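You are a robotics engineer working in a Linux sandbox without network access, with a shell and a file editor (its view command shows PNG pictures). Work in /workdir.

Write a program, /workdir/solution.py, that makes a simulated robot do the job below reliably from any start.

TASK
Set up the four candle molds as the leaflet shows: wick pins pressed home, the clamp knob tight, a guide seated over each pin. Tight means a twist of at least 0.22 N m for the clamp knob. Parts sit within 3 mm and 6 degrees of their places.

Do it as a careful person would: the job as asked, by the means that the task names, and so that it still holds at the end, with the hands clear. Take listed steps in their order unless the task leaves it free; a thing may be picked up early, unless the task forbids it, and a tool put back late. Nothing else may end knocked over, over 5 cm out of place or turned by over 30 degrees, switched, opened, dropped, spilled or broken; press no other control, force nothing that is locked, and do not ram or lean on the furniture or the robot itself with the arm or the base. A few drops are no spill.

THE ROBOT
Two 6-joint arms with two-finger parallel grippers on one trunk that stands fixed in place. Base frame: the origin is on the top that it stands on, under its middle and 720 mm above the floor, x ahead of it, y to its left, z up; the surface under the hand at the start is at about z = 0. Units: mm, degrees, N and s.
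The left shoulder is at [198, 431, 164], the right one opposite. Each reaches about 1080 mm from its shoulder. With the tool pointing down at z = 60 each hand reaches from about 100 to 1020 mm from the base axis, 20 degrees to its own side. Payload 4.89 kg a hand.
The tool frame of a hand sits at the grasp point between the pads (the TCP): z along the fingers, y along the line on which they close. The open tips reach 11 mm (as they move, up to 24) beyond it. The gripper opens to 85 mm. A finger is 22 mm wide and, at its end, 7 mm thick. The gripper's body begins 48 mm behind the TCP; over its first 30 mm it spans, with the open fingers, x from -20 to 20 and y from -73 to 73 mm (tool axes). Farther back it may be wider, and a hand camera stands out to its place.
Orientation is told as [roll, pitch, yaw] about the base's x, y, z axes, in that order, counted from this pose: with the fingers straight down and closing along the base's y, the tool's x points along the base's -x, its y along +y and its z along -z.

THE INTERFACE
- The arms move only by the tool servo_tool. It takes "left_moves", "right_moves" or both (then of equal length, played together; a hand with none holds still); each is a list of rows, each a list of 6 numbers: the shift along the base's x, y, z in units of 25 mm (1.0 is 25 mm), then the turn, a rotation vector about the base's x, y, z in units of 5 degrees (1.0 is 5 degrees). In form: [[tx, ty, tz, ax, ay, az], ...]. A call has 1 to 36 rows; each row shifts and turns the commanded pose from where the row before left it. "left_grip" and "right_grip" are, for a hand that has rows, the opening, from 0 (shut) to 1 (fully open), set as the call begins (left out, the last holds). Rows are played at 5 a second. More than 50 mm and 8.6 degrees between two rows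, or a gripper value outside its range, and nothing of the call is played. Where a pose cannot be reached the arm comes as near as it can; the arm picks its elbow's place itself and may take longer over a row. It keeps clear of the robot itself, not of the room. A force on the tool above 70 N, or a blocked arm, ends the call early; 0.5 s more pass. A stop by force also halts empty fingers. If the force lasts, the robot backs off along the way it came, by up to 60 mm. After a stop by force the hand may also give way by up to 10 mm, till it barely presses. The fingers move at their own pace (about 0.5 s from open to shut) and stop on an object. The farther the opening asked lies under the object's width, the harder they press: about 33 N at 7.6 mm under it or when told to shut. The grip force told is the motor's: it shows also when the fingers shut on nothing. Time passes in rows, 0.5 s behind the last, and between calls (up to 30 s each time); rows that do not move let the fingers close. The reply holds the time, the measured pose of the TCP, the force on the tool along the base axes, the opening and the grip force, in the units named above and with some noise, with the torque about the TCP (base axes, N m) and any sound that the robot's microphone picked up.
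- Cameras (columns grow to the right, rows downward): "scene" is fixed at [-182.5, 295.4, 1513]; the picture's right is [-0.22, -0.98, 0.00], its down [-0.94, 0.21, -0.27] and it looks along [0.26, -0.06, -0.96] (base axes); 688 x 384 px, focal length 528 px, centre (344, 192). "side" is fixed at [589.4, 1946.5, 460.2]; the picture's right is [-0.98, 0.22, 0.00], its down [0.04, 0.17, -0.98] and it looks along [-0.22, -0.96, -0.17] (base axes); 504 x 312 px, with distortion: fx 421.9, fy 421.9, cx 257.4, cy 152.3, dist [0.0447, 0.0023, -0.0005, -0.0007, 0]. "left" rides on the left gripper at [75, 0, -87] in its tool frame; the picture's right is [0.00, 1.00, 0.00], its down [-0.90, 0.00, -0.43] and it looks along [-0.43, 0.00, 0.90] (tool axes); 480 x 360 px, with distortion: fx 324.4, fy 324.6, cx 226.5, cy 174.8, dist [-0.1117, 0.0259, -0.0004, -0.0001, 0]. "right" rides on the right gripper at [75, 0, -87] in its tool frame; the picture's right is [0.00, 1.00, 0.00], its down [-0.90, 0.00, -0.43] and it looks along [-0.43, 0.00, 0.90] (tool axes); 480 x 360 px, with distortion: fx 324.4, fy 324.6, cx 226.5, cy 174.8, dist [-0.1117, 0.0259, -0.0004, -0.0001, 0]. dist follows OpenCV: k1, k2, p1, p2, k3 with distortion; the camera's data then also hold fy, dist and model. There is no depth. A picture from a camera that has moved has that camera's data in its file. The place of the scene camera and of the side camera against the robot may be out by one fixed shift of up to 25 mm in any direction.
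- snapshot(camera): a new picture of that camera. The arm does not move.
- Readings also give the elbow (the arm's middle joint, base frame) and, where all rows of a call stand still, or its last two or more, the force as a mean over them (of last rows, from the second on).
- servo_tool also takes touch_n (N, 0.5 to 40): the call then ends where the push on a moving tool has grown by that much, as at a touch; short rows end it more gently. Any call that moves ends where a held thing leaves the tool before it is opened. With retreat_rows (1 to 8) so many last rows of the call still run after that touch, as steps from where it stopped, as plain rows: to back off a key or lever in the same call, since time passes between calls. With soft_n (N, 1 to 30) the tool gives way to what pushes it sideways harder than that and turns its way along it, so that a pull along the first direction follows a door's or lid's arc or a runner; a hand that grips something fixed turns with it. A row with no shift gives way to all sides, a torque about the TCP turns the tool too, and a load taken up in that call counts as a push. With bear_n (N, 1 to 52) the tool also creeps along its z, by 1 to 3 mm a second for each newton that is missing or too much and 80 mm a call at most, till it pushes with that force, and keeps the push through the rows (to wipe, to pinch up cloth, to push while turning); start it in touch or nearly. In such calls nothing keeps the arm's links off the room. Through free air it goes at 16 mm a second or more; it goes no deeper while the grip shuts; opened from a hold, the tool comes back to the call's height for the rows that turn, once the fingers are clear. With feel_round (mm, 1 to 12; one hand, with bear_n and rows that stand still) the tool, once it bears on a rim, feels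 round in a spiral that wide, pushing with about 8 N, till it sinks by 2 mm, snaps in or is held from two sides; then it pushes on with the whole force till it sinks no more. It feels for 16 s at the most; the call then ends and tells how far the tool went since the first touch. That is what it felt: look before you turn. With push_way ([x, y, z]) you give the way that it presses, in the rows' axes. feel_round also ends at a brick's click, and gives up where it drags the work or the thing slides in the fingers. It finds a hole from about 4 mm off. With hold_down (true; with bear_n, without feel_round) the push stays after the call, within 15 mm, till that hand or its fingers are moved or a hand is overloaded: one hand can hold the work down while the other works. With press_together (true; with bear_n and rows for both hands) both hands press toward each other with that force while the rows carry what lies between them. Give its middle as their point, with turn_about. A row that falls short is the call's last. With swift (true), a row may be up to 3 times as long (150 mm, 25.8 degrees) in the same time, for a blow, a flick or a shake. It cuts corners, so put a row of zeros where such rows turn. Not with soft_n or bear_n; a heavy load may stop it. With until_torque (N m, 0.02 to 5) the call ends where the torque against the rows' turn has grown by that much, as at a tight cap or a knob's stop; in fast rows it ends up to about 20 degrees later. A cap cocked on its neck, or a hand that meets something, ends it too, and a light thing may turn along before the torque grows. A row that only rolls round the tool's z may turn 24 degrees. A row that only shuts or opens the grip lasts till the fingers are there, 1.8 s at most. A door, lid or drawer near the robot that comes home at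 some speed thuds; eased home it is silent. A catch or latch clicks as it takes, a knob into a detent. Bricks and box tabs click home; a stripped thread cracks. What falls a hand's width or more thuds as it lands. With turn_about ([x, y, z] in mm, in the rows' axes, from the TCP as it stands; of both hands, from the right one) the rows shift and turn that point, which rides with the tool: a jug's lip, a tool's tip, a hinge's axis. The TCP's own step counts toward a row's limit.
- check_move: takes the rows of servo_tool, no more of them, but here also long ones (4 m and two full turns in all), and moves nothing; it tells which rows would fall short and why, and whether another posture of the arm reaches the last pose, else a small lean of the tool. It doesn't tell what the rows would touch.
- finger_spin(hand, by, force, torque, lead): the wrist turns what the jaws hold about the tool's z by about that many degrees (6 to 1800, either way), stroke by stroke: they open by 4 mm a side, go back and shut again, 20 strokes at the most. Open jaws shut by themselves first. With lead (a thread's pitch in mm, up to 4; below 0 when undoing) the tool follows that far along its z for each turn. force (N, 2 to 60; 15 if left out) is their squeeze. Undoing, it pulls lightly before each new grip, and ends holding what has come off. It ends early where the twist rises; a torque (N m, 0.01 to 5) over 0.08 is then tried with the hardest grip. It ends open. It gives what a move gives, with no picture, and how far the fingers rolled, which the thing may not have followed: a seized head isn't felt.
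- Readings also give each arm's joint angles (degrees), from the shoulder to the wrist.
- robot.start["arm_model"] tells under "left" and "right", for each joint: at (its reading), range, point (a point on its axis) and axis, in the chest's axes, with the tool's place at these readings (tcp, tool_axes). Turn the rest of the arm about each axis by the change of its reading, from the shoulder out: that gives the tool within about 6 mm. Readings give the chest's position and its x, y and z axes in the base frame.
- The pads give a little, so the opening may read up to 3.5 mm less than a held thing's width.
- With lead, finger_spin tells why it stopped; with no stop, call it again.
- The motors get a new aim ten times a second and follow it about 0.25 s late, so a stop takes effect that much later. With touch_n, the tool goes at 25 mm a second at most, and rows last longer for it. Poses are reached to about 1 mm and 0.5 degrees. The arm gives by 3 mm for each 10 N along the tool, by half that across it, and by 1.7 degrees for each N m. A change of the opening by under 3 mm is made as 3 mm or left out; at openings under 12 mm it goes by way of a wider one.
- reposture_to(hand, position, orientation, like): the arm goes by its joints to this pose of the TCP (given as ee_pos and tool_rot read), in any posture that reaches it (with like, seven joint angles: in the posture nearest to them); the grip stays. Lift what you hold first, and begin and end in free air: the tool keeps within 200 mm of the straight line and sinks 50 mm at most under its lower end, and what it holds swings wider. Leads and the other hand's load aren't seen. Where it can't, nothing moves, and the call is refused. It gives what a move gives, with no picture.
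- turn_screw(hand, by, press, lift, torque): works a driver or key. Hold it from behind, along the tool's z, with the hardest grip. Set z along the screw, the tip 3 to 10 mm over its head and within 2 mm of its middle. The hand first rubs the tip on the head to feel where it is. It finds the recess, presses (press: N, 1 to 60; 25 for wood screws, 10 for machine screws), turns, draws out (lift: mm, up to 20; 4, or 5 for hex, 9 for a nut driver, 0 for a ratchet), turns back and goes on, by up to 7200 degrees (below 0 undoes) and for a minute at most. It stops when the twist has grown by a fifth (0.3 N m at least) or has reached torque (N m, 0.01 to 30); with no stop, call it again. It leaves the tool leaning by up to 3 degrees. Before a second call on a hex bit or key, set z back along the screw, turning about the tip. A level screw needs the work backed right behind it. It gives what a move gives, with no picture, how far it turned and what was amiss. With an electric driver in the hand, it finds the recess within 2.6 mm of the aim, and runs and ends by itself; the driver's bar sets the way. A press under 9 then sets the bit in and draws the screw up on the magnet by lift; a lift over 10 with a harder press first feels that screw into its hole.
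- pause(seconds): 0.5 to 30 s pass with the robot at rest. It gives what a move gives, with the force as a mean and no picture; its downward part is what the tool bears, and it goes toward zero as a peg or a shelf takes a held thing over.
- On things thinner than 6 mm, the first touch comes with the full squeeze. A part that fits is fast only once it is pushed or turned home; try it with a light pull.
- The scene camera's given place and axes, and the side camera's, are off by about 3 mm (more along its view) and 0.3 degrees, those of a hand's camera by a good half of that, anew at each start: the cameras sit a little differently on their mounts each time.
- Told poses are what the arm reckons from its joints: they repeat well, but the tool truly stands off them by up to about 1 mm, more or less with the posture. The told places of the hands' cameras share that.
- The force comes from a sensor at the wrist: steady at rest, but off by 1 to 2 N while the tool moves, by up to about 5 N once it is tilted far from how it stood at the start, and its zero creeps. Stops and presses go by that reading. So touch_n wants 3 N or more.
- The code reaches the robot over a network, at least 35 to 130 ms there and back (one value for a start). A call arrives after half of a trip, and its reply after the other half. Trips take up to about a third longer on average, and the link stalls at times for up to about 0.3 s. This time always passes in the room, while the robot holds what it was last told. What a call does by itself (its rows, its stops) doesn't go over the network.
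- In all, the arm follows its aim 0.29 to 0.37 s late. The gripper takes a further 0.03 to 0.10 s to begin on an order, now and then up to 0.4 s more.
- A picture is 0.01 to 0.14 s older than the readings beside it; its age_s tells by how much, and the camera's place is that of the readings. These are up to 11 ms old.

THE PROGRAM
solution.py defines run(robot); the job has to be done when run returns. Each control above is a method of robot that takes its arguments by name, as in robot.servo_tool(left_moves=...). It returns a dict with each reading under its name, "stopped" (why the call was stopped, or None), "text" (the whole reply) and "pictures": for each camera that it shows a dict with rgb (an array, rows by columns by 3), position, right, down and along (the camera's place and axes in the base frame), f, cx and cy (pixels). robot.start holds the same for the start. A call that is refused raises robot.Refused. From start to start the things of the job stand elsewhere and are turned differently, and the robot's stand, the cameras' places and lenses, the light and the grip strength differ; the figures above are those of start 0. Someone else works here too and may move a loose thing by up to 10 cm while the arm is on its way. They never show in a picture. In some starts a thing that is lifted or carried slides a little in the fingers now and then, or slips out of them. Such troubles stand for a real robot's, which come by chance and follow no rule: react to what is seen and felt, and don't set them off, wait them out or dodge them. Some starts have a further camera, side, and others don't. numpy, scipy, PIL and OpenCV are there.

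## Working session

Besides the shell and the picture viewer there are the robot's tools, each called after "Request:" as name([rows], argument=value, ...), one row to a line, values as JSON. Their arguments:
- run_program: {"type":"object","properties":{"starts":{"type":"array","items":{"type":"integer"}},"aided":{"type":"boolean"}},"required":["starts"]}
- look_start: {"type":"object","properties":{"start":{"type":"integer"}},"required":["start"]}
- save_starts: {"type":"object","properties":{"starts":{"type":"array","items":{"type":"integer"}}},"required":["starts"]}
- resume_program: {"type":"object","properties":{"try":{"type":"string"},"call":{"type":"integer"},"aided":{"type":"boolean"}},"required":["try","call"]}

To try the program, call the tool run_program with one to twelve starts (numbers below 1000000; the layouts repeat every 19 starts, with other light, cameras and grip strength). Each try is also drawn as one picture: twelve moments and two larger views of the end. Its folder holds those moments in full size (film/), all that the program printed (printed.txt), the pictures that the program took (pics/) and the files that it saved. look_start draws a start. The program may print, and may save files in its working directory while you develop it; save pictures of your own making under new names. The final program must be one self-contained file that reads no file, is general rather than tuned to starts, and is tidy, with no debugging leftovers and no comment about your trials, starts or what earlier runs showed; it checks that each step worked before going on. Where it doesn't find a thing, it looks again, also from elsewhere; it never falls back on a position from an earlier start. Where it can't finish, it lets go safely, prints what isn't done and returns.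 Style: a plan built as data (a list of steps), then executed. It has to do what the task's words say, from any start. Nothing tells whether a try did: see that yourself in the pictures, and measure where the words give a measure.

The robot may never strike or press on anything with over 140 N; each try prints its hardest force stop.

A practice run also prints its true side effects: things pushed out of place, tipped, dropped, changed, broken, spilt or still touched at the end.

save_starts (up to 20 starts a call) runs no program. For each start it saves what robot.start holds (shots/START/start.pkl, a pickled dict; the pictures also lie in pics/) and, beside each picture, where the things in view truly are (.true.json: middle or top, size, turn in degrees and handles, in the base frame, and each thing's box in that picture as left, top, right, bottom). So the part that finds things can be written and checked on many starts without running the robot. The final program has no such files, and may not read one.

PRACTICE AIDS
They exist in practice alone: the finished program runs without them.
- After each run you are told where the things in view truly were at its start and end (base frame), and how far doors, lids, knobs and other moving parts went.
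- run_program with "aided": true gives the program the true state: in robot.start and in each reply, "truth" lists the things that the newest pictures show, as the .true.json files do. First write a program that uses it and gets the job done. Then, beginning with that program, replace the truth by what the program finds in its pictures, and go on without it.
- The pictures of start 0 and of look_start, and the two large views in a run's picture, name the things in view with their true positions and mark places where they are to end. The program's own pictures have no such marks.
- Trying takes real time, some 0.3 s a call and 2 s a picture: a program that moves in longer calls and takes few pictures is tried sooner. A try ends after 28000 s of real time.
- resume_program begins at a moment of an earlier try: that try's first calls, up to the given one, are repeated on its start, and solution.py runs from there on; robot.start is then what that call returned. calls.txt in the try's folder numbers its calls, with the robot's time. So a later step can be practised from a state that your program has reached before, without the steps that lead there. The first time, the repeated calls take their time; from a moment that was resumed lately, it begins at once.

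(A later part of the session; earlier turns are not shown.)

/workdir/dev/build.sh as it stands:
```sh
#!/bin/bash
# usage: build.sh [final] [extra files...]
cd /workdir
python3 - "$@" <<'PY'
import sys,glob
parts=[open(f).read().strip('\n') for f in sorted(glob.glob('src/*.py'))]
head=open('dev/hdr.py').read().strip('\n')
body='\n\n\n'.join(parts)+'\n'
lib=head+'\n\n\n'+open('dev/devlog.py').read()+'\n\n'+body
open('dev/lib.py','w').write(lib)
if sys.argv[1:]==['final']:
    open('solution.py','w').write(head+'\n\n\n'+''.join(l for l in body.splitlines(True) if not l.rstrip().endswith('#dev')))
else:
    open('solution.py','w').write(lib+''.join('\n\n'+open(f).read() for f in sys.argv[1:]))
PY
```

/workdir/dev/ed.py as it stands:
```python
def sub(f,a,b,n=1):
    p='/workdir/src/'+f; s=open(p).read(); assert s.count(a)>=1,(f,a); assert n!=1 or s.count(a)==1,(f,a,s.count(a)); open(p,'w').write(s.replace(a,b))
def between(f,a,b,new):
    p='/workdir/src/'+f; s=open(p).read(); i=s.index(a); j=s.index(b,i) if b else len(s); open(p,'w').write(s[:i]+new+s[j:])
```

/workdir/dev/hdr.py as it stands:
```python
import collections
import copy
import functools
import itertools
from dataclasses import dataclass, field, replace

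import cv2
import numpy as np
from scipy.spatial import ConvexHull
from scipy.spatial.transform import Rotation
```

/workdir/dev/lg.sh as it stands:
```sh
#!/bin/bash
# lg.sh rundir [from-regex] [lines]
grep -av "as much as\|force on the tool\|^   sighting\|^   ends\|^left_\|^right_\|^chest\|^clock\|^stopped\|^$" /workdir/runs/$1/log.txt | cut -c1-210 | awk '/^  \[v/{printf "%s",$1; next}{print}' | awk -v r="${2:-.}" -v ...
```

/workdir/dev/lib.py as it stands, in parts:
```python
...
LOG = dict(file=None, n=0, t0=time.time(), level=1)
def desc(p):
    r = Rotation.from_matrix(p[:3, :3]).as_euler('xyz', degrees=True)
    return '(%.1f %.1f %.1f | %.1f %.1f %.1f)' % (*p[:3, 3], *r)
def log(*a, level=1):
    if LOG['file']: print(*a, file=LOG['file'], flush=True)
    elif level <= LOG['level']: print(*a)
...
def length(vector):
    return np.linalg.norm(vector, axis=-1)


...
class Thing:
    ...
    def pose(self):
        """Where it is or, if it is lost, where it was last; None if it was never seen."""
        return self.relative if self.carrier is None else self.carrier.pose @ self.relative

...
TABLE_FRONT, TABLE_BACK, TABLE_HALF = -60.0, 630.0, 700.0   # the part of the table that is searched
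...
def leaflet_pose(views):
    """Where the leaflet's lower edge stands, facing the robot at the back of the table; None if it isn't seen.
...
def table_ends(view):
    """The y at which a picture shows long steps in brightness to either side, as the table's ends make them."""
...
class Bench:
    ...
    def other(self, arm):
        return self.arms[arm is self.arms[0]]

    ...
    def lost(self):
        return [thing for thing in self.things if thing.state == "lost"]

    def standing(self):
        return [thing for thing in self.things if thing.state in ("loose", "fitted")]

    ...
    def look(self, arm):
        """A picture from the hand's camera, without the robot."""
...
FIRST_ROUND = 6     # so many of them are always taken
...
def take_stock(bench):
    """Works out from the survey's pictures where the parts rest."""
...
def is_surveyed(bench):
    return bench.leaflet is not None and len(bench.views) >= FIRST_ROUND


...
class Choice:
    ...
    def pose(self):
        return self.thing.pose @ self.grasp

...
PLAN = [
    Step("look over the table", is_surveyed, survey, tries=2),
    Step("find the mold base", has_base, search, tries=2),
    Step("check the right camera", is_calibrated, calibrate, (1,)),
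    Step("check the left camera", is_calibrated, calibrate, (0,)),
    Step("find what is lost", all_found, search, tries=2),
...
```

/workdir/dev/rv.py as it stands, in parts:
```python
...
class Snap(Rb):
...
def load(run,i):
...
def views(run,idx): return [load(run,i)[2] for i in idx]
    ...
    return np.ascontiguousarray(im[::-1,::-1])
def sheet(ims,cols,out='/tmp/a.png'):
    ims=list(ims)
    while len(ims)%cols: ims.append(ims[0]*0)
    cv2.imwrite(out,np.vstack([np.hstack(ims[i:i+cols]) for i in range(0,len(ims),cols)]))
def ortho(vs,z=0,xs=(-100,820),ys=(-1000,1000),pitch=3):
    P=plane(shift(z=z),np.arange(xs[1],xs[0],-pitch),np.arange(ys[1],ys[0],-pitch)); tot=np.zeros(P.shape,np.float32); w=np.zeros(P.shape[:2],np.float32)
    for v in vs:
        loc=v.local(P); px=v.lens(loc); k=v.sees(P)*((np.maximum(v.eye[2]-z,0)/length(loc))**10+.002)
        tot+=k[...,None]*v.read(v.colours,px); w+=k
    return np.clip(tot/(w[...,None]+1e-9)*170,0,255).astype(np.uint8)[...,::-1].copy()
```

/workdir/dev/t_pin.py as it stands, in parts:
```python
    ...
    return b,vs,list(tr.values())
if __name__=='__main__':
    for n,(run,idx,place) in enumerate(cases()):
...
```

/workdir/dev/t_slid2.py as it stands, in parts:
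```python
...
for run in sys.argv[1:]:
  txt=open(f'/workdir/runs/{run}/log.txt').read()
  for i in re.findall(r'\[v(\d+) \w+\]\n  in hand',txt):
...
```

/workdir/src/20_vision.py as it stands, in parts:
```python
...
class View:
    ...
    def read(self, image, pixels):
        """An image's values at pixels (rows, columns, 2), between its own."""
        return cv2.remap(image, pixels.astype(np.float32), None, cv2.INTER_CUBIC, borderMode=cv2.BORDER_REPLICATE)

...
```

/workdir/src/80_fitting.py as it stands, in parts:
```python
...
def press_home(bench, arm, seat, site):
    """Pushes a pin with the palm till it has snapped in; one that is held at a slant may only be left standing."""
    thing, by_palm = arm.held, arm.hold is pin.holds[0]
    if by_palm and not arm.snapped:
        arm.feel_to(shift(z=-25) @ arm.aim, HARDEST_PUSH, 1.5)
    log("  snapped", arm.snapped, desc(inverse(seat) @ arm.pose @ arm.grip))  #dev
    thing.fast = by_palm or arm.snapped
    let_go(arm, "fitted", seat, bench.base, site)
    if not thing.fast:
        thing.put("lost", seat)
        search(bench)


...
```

```bash
cd /workdir; grep -h "  snapped" runs/02[5-9]*/log.txt runs/030*/log.txt | awk '{print $2}' | sort | uniq -c; grep -H -B3 "  snapped False" runs/02[5-9]*/log.txt runs/030*/log.txt | cut -c1-190 | head -30; dev/lg.sh 030_start8 "insert wick pin 1" 200 | grep -v "^   fit\|sight \(rubber\|mold t\|pin g\|clamp\|pin r\)\|backed" | cut -c1-150 | sed -n 8,42p
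```

```text
      2 False
     31 True
runs/029_start19/log.txt-  [v218 left]
runs/029_start19/log.txt-  sight mold base (-0.2 -0.0 0.0 | 0.0 0.0 0.1) 0.93 0.35
runs/029_start19/log.txt-  lowered -6.3 False [-0.3 -0.1] [-1.5  1.  10.2] 3.2
runs/029_start19/log.txt:  snapped False (-0.6 -0.3 -6.2 | -0.2 0.3 -0.1)
--
runs/030_start8/log.txt-  felt -1.9 [1.7 4.6] [ 3.75 -0.64  6.94] stopped in row 10 (right hand): it sank and bears again, or is held from two sides; the commanded pose is now the measured o
runs/030_start8/log.txt-   stop right stopped in row 6 (right hand): the force on the tool changed by as much as was asked; the  3.2 (339.6 56.1 59.1 | -1.7 57.4 30.7) [ 3.8 -0.7  0.3] 470.8
runs/030_start8/log.txt-  lowered -1.9 True [2.1 4.7] [ 3.8 -0.7  0.3] 3.2
runs/030_start8/log.txt:  snapped False (2.2 0.9 -1.0 | -1.1 2.5 3.9)
  examine [ 154. -115.  115.]
  found wick pin (172.8 10.9 2.0 | -0.0 -86.0 80.7) 86 TRUE off [ 1. -2. -2.] tilt 93
== insert wick pin 1 406 real 391 cpu 19
take wick pin right (161.6 -57.2 27.9 | 0.0 -39.0 -99.3) 2 28.0 [-0. -0. -1.] 405.6
[v040  sight wick pin (-0.2 -0.9 3.2 | -0.5 -0.0 -0.0) 0.69 1.0
[v041  sight wick pin (-0.0 1.1 0.1 | 0.9 -0.0 0.1) 0.81 1.0
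  closed 3.2 26.4 [ 2.4  -0.95  2.04] (161.2 -60.0 25.6 | 0.0 -39.1 -98.7)
[v042  sight mold base (-0.0 0.5 0.0 | 0.0 0.0 0.0) 0.99 0.28
  lowered 17.3 True [-0.2  0.1] [ 3.1 -0.4  0.9] 3.2
   stop right stopped in row 10 (right hand): it sank and bears again, or is held from two sides; the co 3.2 (339.2 56.0 59.1 | -1.6 57.0 30.8) [ 3.75
  felt -1.9 [1.7 4.6] [ 3.75 -0.64  6.94] stopped in row 10 (right hand): it sank and bears again, or is held from two sides; the commanded pose is no
  lowered -1.9 True [2.1 4.7] [ 3.8 -0.7  0.3] 3.2
  snapped False (2.2 0.9 -1.0 | -1.1 2.5 3.9)
!! insert wick pin 1: not done yet
== find what is lost 474 real 482 cpu 20
  examine [321.  42.  16.]
[v043[v044[v045[v046  sight mold base (0.3 -0.5 0.0 | 0.0 0.0 -0.1) 0.85 1.0
  found wick pin (321.4 43.1 23.0 | 0.2 -0.1 -155.3) 0 TRUE off [-0.  1. -0.] tilt 0
== press home wick pin 1 514 real 515 cpu 23
take wick pin left (321.6 42.7 104.0 | 0.0 0.0 88.6) 0 28.0 [0. 0. 1.] 514.3
[v047  sight mold base (0.1 0.1 0.0 | 0.0 0.0 0.0) 0.96 0.67
[v048  sight mold base (-0.2 -0.4 0.0 | 0.0 0.0 0.0) 0.83 0.52
  closed 3.2 26.0 [ 0.   -0.31  1.49] (321.6 42.4 104.3 | 0.0 -0.3 88.9)
   SOUND ['heard: snap'] 534.2
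  lowered -1.7 True [-0.2 -0.7] [-0.2 -2.5  4. ] 3.2
  snapped True (0.8 0.6 -1.7 | 0.1 -0.1 -0.0)
== insert wick pin 2 538 real 544 cpu 23
take wick pin right (153.8 -165.2 74.0 | 0.0 0.0 77.3) 0 28.0 [0. 0. 1.] 494.5
  closed 3.2 26.0 [ 0.57 -0.09  0.4 ] (153.1 -165.2 73.9 | 0.0 0.1 77.4)
   INJECT wick pin (319.0 -41.0 59.8 | 0.1 -0.0 73.5)
!! insert wick pin 2: the wick pin has left the right hand
== find what is lost 573 real 584 cpu 24
  examine [319. -41. 117.]
[v051[v052[v053[v054  sight mold base (-0.0 1.2 0.0 | 0.0 0.0 0.0) 0.97 1.0
  found wick pin (418.1 18.5 28.5 | -0.0 -84.6 33.4) 85 TRUE off [-0.  0. -1.] tilt 95
```

```bash
cd /workdir/dev; python3 - <<'E'
from ed import *
sub('80_fitting.py','''    thing.fast = by_palm or arm.snapped
''','''    thing.fast = arm.snapped or by_palm and abs((arm.pose @ arm.grip - seat)[2, 3]) < 4
''')
E
cat > survey.py <<'E'
# dev only: the survey alone, checked against the truth
PLAN[:] = PLAN[:1]
def clear_hands(bench):
    truth = {}
    for i in range(1, LOG['n'] + 1):
        for t in pickle.load(open('v%03d.pkl' % i, 'rb'))['truth'] or []: truth[t['name'], tuple(t['centre'])] = t
    errs = [(min([length((np.array(c) - t.middle)[:2]) for n, c in truth if n == t.kind.name] + [999]), t.kind.name) for t in bench.standing() if t.kind is not pin]
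    print('views', len(bench.views), 'lost', [t.kind.name for t in bench.lost()], 'worst %.1f %s' % max(errs or [(0, '')]), 'span', np.round(bench.span), 'leaflet', bench.leaflet is not None and desc(bench.leaflet))
E
./build.sh; cat > t_survey.py <<'E'
# replays the surveys of saved runs
from rv import *
import re
lib.LOG['level']=0
def replay(run):
    txt=open(f'/workdir/runs/{run}/log.txt').read()
    n=min(15,len(re.findall(r'\[v\d+',txt[:txt.find('== check') if '== check' in txt else 99999])))
    b=Bench(Snap(int(run.split('start')[1]))); truth={}
    for i in range(1,n+1):
        b0,arm,v=load(run,i); a=b.arms[arm.name=='right']; a.pose=a.aim=arm.pose; a.opening=arm.opening
        o=b.other(a); o.pose=o.aim=b0.other(arm).pose; b.robot.picture=b0.robot.picture
        b.views.append(b.look(a)); b.views[-1].rgb=v.rgb
        for t in v.truth or []: truth[t['name'],tuple(t['centre'])]=t
        if take_in(b): break
    errs=[(min([length((np.array(c)-t.middle)[:2]) for m,c in truth if m==t.kind.name]+[999]),t.kind.name) for t in b.standing() if t.kind is not pin and truth]
    return b,'%s %d/%d span %s leaf %s lost %s err %.1f %s'%(run,len(b.views),n,np.round(b.span),b.leaflet is not None and desc(b.leaflet),[t.kind.name for t in b.lost()],*max(errs or [(0,'')]))
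def take_in(bench):
        end = min((end for view in bench.views for end in table_ends(view)), key=abs, default=None)
        if end is not None:
            bench.span = sorted((end, end - np.sign(end) * 2 * TABLE_HALF))
        leaflet, ends = leaflet_pose(bench.views)
        if ends == 2 or len(bench.views) >= FIRST_ROUND:
            bench.leaflet = leaflet
        if is_surveyed(bench):
            take_stock(bench)
        return not bench.lost()
if __name__=='__main__':
    for run in sys.argv[1:]:
        b,s=replay(run); print(s,flush=True)
    if len(sys.argv)==2: cv2.imwrite('/tmp/a.png',ortho(b.views))
E
R=($(cd ../runs; ls -d 02[6-9]_* 030_*)); echo ${#R[@]}; (OMP_NUM_THREADS=1 python3 t_survey.py ${R[@]:0:17} > /tmp/s0 2>&1 & OMP_NUM_THREADS=1 python3 t_survey.py ${R[@]:17} > /tmp/s1 2>&1; wait); cat /tmp/s0 /tmp/s1 | cut -c1-150
```

```text
32
026_start20 6/6 span [-701.  699.] leaf (564.0 -0.8 0.0 | 0.0 27.7 -0.4) lost [] err 0.0 
026_start21 6/6 span [-599.  801.] leaf (546.7 196.0 0.0 | -0.0 27.7 3.4) lost [] err 0.0 
026_start22 6/15 span [-602.  798.] leaf (524.0 44.8 0.0 | 0.0 27.7 -0.4) lost [] err 0.0 
026_start23 4/4 span [-503.  897.] leaf (515.9 296.1 0.0 | 0.0 27.7 -12.5) lost ['mold base', 'pin rack', 'clamp plate', 'rubber seal', 'rubber seal',
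026_start24 8/13 span [-503.  897.] leaf (522.6 198.1 0.0 | 0.0 27.7 -2.1) lost [] err 0.0 
026_start25 8/8 span [-500.  900.] leaf (552.8 154.3 0.0 | 0.0 27.7 -2.2) lost [] err 0.0 
026_start27 6/6 span [-700.  700.] leaf (528.4 108.2 0.0 | 0.0 27.7 -6.8) lost [] err 0.0 
026_start28 6/6 span [-500.  900.] leaf (553.5 251.0 0.0 | 0.0 27.7 -3.3) lost [] err 0.0 
026_start32 7/7 span [-599.  801.] leaf (557.2 130.8 0.0 | 0.0 27.7 -2.0) lost [] err 0.0 
026_start34 6/6 span [-700.  700.] leaf (567.8 -35.4 0.0 | -0.0 27.7 -0.5) lost [] err 0.0 
026_start35 6/6 span [-802.  598.] leaf (528.8 -41.1 0.0 | -0.0 27.7 -8.3) lost [] err 0.0 
026_start36 15/15 span [-604.  796.] leaf (558.7 -12.2 0.0 | 0.0 27.7 1.9) lost ['clamp plate', 'clamp knob', 'pin guide', 'pin guide', 'pin guide'] e
Traceback (most recent call last):
  File "/workdir/dev/t_survey.py", line 29, in <module>
    b,s=replay(run); print(s,flush=True)
        ~~~~~~^^^^^
  File "/workdir/dev/t_survey.py", line 6, in replay
    txt=open(f'/workdir/runs/{run}/log.txt').read()
        ~~~~^^^^^^^^^^^^^^^^^^^^^^^^^^^^^^^^
FileNotFoundError: [Errno 2] No such file or directory: '/workdir/runs/027_start8/log.txt'
029_start22 6/6 span [-602.  798.] leaf (524.1 44.7 0.0 | 0.0 27.7 -0.4) lost [] err 999.0 pin rack
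029_start24 6/6 span [-503.  897.] leaf (531.2 197.1 0.0 | 0.0 27.7 -2.4) lost [] err 999.0 pin rack
029_start25 6/6 span [-500.  900.] leaf (551.8 153.9 0.0 | -0.0 27.7 -1.7) lost [] err 999.0 pin rack
029_start26 8/11 span [-497.  903.] leaf (544.7 125.8 0.0 | -0.0 27.7 -4.9) lost [] err 999.0 pin rack
029_start29 6/6 span [-802.  598.] leaf (558.6 -7.5 0.0 | -0.0 27.7 0.3) lost [] err 999.0 pin rack
029_start30 6/9 span [-898.  502.] leaf (560.9 -216.0 0.0 | 0.0 27.7 2.1) lost [] err 999.0 pin rack
029_start31 13/13 span [-500.  900.] leaf (546.2 112.7 0.0 | 0.0 27.7 7.7) lost [] err 999.0 pin rack
029_start36 6/6 span [-602.  798.] leaf (558.8 -10.7 0.0 | 0.0 27.7 1.5) lost [] err 999.0 pin rack
029_start37 6/6 span [-500.  900.] leaf (543.6 275.9 0.0 | 0.0 27.7 -5.9) lost [] err 999.0 pin rack
030_start0 6/6 span [-500.  900.] leaf (526.7 250.8 0.0 | 0.0 27.7 3.6) lost [] err 999.0 pin rack
030_start10 6/6 span [-802.  598.] leaf (554.7 -7.3 0.0 | -0.0 27.7 0.4) lost [] err 999.0 pin rack
030_start15 6/6 span [-703.  697.] leaf (564.2 -36.6 0.0 | 0.0 27.7 -0.3) lost [] err 999.0 pin rack
030_start2 6/15 span [-599.  801.] leaf (549.4 197.0 0.0 | 0.0 27.7 3.6) lost [] err 999.0 pin rack
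030_start3 6/6 span [-602.  798.] leaf (525.1 45.6 0.0 | 0.0 27.7 -0.2) lost [] err 999.0 pin rack
030_start8 6/6 span [-698.  702.] leaf (522.1 109.9 0.0 | -0.0 27.7 -7.1) lost [] err 999.0 pin rack
```

```bash
cd /workdir/dev; sed -i 's/if t.kind is not pin and truth/if t.kind not in (pin,rack) and truth/' t_survey.py; sed -i 's/if t.kind is not pin\]/if t.kind not in (pin, rack)]/' survey.py; ./build.sh; (OMP_NUM_THREADS=1 python3 off.py 0 1 2 3 4 5 6 7 8 9 > /tmp/f0 2>&1 & OMP_NUM_THREADS=1 python3 off.py 10 11 12 13 14 15 16 17 18 > /tmp/f1 2>&1; wait); cut -c1-150 /tmp/f0 /tmp/f1
```

```text
0 FAIL seat rubber seal 1: the rubber seal does not go home seR > rows 46s cpu 1s
1 FAIL seat rubber seal 1: the rubber seal does not go home seL > rows 39s cpu 1s
2 FAIL seat rubber seal 1: the rubber seal does not go home seL > rows 40s cpu 1s
3 FAIL seat rubber seal 1: the rubber seal does not go home seR > rows 53s cpu 2s
4 FAIL seat rubber seal 1: the rubber seal does not go home seR > rows 51s cpu 1s
5 FAIL seat rubber seal 1: the rubber seal does not go home seL > rows 44s cpu 1s
6 FAIL seat rubber seal 1: the rubber seal does not go home seR > rows 51s cpu 1s
7 FAIL seat rubber seal 1: the rubber seal does not go home seL > rows 46s cpu 1s
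8 FAIL seat rubber seal 1: the rubber seal does not go home seL > rows 50s cpu 1s
9 FAIL seat rubber seal 1: the rubber seal does not go home seL > rows 45s cpu 1s
10 FAIL seat rubber seal 1: the rubber seal does not go home seL > rows 40s cpu 1s
11 FAIL seat rubber seal 1: the rubber seal does not go home seR > rows 56s cpu 1s
12 FAIL seat rubber seal 1: the rubber seal does not go home seL > rows 42s cpu 1s
13 FAIL seat rubber seal 1: the rubber seal does not go home seR > rows 47s cpu 1s
14 FAIL seat rubber seal 1: the rubber seal does not go home seL > rows 40s cpu 1s
15 FAIL seat rubber seal 1: the rubber seal does not go home seL > rows 41s cpu 1s
16 FAIL seat rubber seal 1: the rubber seal does not go home seR > rows 61s cpu 2s
17 FAIL seat rubber seal 1: the rubber seal does not go home seL > rows 40s cpu 1s
18 FAIL seat rubber seal 1: the rubber seal does not go home seR > rows 53s cpu 1s
```

```bash
cd /workdir/dev; sed -n 15,75p off.py
```

```text
def play(a,poses,opening=None,**o):
    poses=list(poses); a.robot.rows+=len(poses)+3
    if not poses: return None
    a.pose=a.aim=poses[-1]; a.reply['clock']=a.robot.rows/5
    if opening is not None:
        h=sys._getframe(2).f_locals.get('hold') if sys._getframe(2).f_code.co_name=='close_on' else None
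        a.opening=h.width-0.5 if h and opening==h.squeeze else opening
    return None
def setup(n,st):
    b=Bench(Rb(n)); restore(b,st)
    for a in b.arms: a.calibrated=True
    return b
def fake_search(b):
    b.doubts.clear()
    for t in b.lost(): lodge(b,t,settled(t.kind,shift(z=0 if t.kind is pin and tilt_of(t.pose)<10 else -apply(t.pose,t.kind.shape.corners)[:,2].min())@t.pose))
def stub():
    lib.Arm.play=play; lib.Bench.look=lambda b,a:None
    lib.sight=lambda *a:True; lib.check_grip=lambda *a:None; lib.unladen=lambda v:v; lib.examine=lambda *a:None; lib.search=fake_search
    def sd(b,arm,seat,site):
        t,arm.held=arm.held,None; t.put('fitted',shift(z=-7)@seat,b.base); t.fast=True; arm.opening=51; arm.follow([straight(arm.aim,shift(z=65)@arm.aim)])
    FITTINGS[knob]=replace(FITTINGS[knob],finish=sd)
    def ph(b,arm,seat,site): arm.snapped=True; press_home(b,arm,seat,site)
    FITTINGS[pin]=replace(FITTINGS[pin],finish=ph)
def execute(b,verbose=False,until=None):
    ev=[]; fails=collections.Counter()
    lib.log=lambda *a,**k:(ev.append(a),verbose and print(*a))
    while (st:=[s for s in open_steps(b) if s.action not in (survey,calibrate)]):
        s=st[0]
        if until and until(s): break
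        try:
            (fake_search if s.action is search else s.action)(b,*s.arguments)
            if not s.is_done(b,*s.arguments): raise Trouble('not yet')
        except Trouble as e:
            fails[s]+=1
            if str(e)!='not yet' or fails[s]>2: return 'FAIL %s: %s'%(s.title,e),ev
    return 'ok',ev
def brief(ev): return ' '.join(e[1].split()[1][:2]+e[2][0].upper()+('%d'%e[4] if e[4] else '')+('n' if e[5]-KN[e[1]].holds[e[4]].width<12 else '') if e[0]=='take' else '>' if e[0]=='set aside' else 'DRAW%d'%length(e[2]) for e in ev if e[0] in('take','set aside','draw base'))
LEAF={0:(560,200),2:(560,125),4:(500,200),5:(540,200),6:(540,150),7:(540,100),8:(520,60),9:(540,200)}
def layouts():
    L=pickle.load(open('/workdir/dev/layouts.pkl','rb'))
    for n,st in L.items():
        if st['leaflet'] is None: st['leaflet']=shift(*LEAF[n])@turn(y=27.7)
        st['things']=[t if t[1]!='lost' else (t[0],'loose',None,shift(587,-60),None) for t in st['things']]
    return L
def random_layout(seed):
    r=np.random.default_rng(seed); U=r.uniform
    off=np.clip(U(-260,260),-200,200); dy=U(-90,90); leaf=shift(U(535,560),off+dy)@turn(z=U(-8,8))@turn(y=27.7)
    cols=[(60,420),(60,-420)]; placed=[]
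    LB=block(leaf,(0,30),(-212,212),(0,328))
    def put(kind,gen,colgap=8):
        for _ in range(5000):
            p=gen(); sp=kind.spheres(p)
            if gap_to_blocks(sp,placed+[post(shift(*c),88,0,200) for c in cols]+[post(np.eye(4),60,0,200),LB])>colgap and sp[:,0].min()>-40 and abs(sp[:,1]-off).max()<690:
                placed.extend(block(p,xs,ys,(0,200),rad) for xs,ys,_,rad in kind.boxes); return p
        raise RuntimeError
    B=put(base,lambda:shift(U(200,400),np.clip(off+U(-60,120),-190,240))@turn(z=U(-20,20)))
    bx,by=B[:2,3]
    R=put(rack,lambda:shift(np.clip(bx+U(-200,30),150,400),by+U(-255,-150))@turn(z=U(70,130)),20)
    P=put(plate,lambda:shift(np.clip(bx+U(-190,140),95,430),by+U(-490,-350))@turn(z=U(0,90)),10)
    def left(): return shift(U(0,530),off+(U(60,560) if U()<0.88 else U(-160,60)))@turn(z=U(0,360))
    def right(): return shift(U(70,500) if U()<0.9 else U(500,590),off+(U(-360,0) if U()<0.8 else U(0,210)))@turn(z=U(0,360))
```

```bash
cd /workdir/dev; python3 - <<'E'
s=open('off.py').read()
s=s.replace("""    if opening is not None:
        h=sys""","""    f=sys._getframe(2)
    if f.f_code.co_name=='lower' and a.pose[2,3]<f.f_locals['goal'][2,3]-5:
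        a.pose=a.aim=f.f_locals['goal']; return 'touch'
    if opening is not None:
        h=sys""")
open('off.py','w').write(s)
E
(OMP_NUM_THREADS=1 python3 off.py 0 1 2 3 4 5 6 7 8 9 > /tmp/f0 2>&1 & OMP_NUM_THREADS=1 python3 off.py 10 11 12 13 14 15 16 17 18 > /tmp/f1 2>&1; wait); cut -c1-150 /tmp/f0 /tmp/f1
```

```text
0 ok seR seL seL1 > seL seL1 > seL piL piR piR piR tuL tuL tuL tuL1 > tuL plR1 > plR knL guR guL guR guR rows 819s cpu 22s
1 ok seL seL seR seL1 > seL piR piR piR piR tuL tuL tuL tuL plR1 > plR knR guR guR guR guR rows 750s cpu 19s
2 ok seL seR seL seL1 > seL piR piR piR piR tuL tuR tuL tuL1 > tuL plR knL guL guRn guR guR2 > guR rows 806s cpu 20s
3 ok seR seL seL seL1 > seL piR piR piR piR tuL tuL tuL tuL plL knR guL guR guR guR rows 773s cpu 37s
4 ok seR seL seL seL1 > seL piL piL piR piR tuL tuR tuL tuL plR1 > plR knL guL guL guR guR rows 740s cpu 18s
5 ok seL seL seL1 > seL tuL > seL1 > seL piL piL piR piR tuL tuL tuL tuL1 > tuL plR1 > plR knL guL guR guR2 > guL guL2 > guL rows 889s cpu 43s
6 ok seR seR seL seL1 > seL piL piR piR piR tuL tuL tuL tuL1 > tuL plR knL guL guL guR guL2 > guL rows 777s cpu 19s
7 ok seL seR seL seL1 > seL piL piL piR piR tuL tuL tuL tuL1 > tuL plR1 > plR knL guL guR guL2 > guL guL2 > guL rows 851s cpu 24s
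8 ok seL seL seR seL1 > seL piR piR piR piR tuL tuL tuL tuL plR1 > plR knR guR guR guR guR rows 713s cpu 17s
9 ok seL seR seL seL piL piL piR piR tuL tuR tuL tuL1 > tuL plR1 > plR knL guL guL guL guR rows 785s cpu 23s
10 ok seL seR seL seL1 > seL piR piR piR piR tuR tuL tuL tuL plR1 > plL knR guR guL guL guL rows 812s cpu 20s
11 ok seR seL seL seR piR piR piR piR tuR tuL tuL tuL plR knR guR guR guR guR rows 753s cpu 15s
12 ok seL seR seL seL1 > seL piL piL piR piR tuL tuL tuL tuL1 > tuL plR1 > plR knL guR guR guR guR rows 752s cpu 20s
13 ok seR seR seL seL1n > seL piR piR piR piR tuL tuL tuL tuL plR1 > plR knR guLn guL guL guR rows 758s cpu 18s
14 ok seL seR seL seL piR piR piR piR tuL tuR tuL tuL1 > tuL plR1 > plR knR guR guR guR guR2n > guR rows 769s cpu 17s
15 ok seL seR seR seL1 > seL piR piR piR piR tuL tuL tuL tuL plR1 > plR knR guL guR guR guR rows 744s cpu 17s
16 ok seR seL seL seR piR piR piR piR tuL tuL tuL tuR plR knR guL guR guR guR1 > guR rows 754s cpu 17s
17 ok seL seR seL seR piL piR piR piR tuL tuL tuL tuL1 > tuL plR1 > plR knR guR guL guR guR rows 782s cpu 19s
18 ok seR seL seL seL piL piL piR piR tuL tuR tuL tuL1 > tuL plR knL guL guL guR guR1 > guR rows 747s cpu 18s
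```

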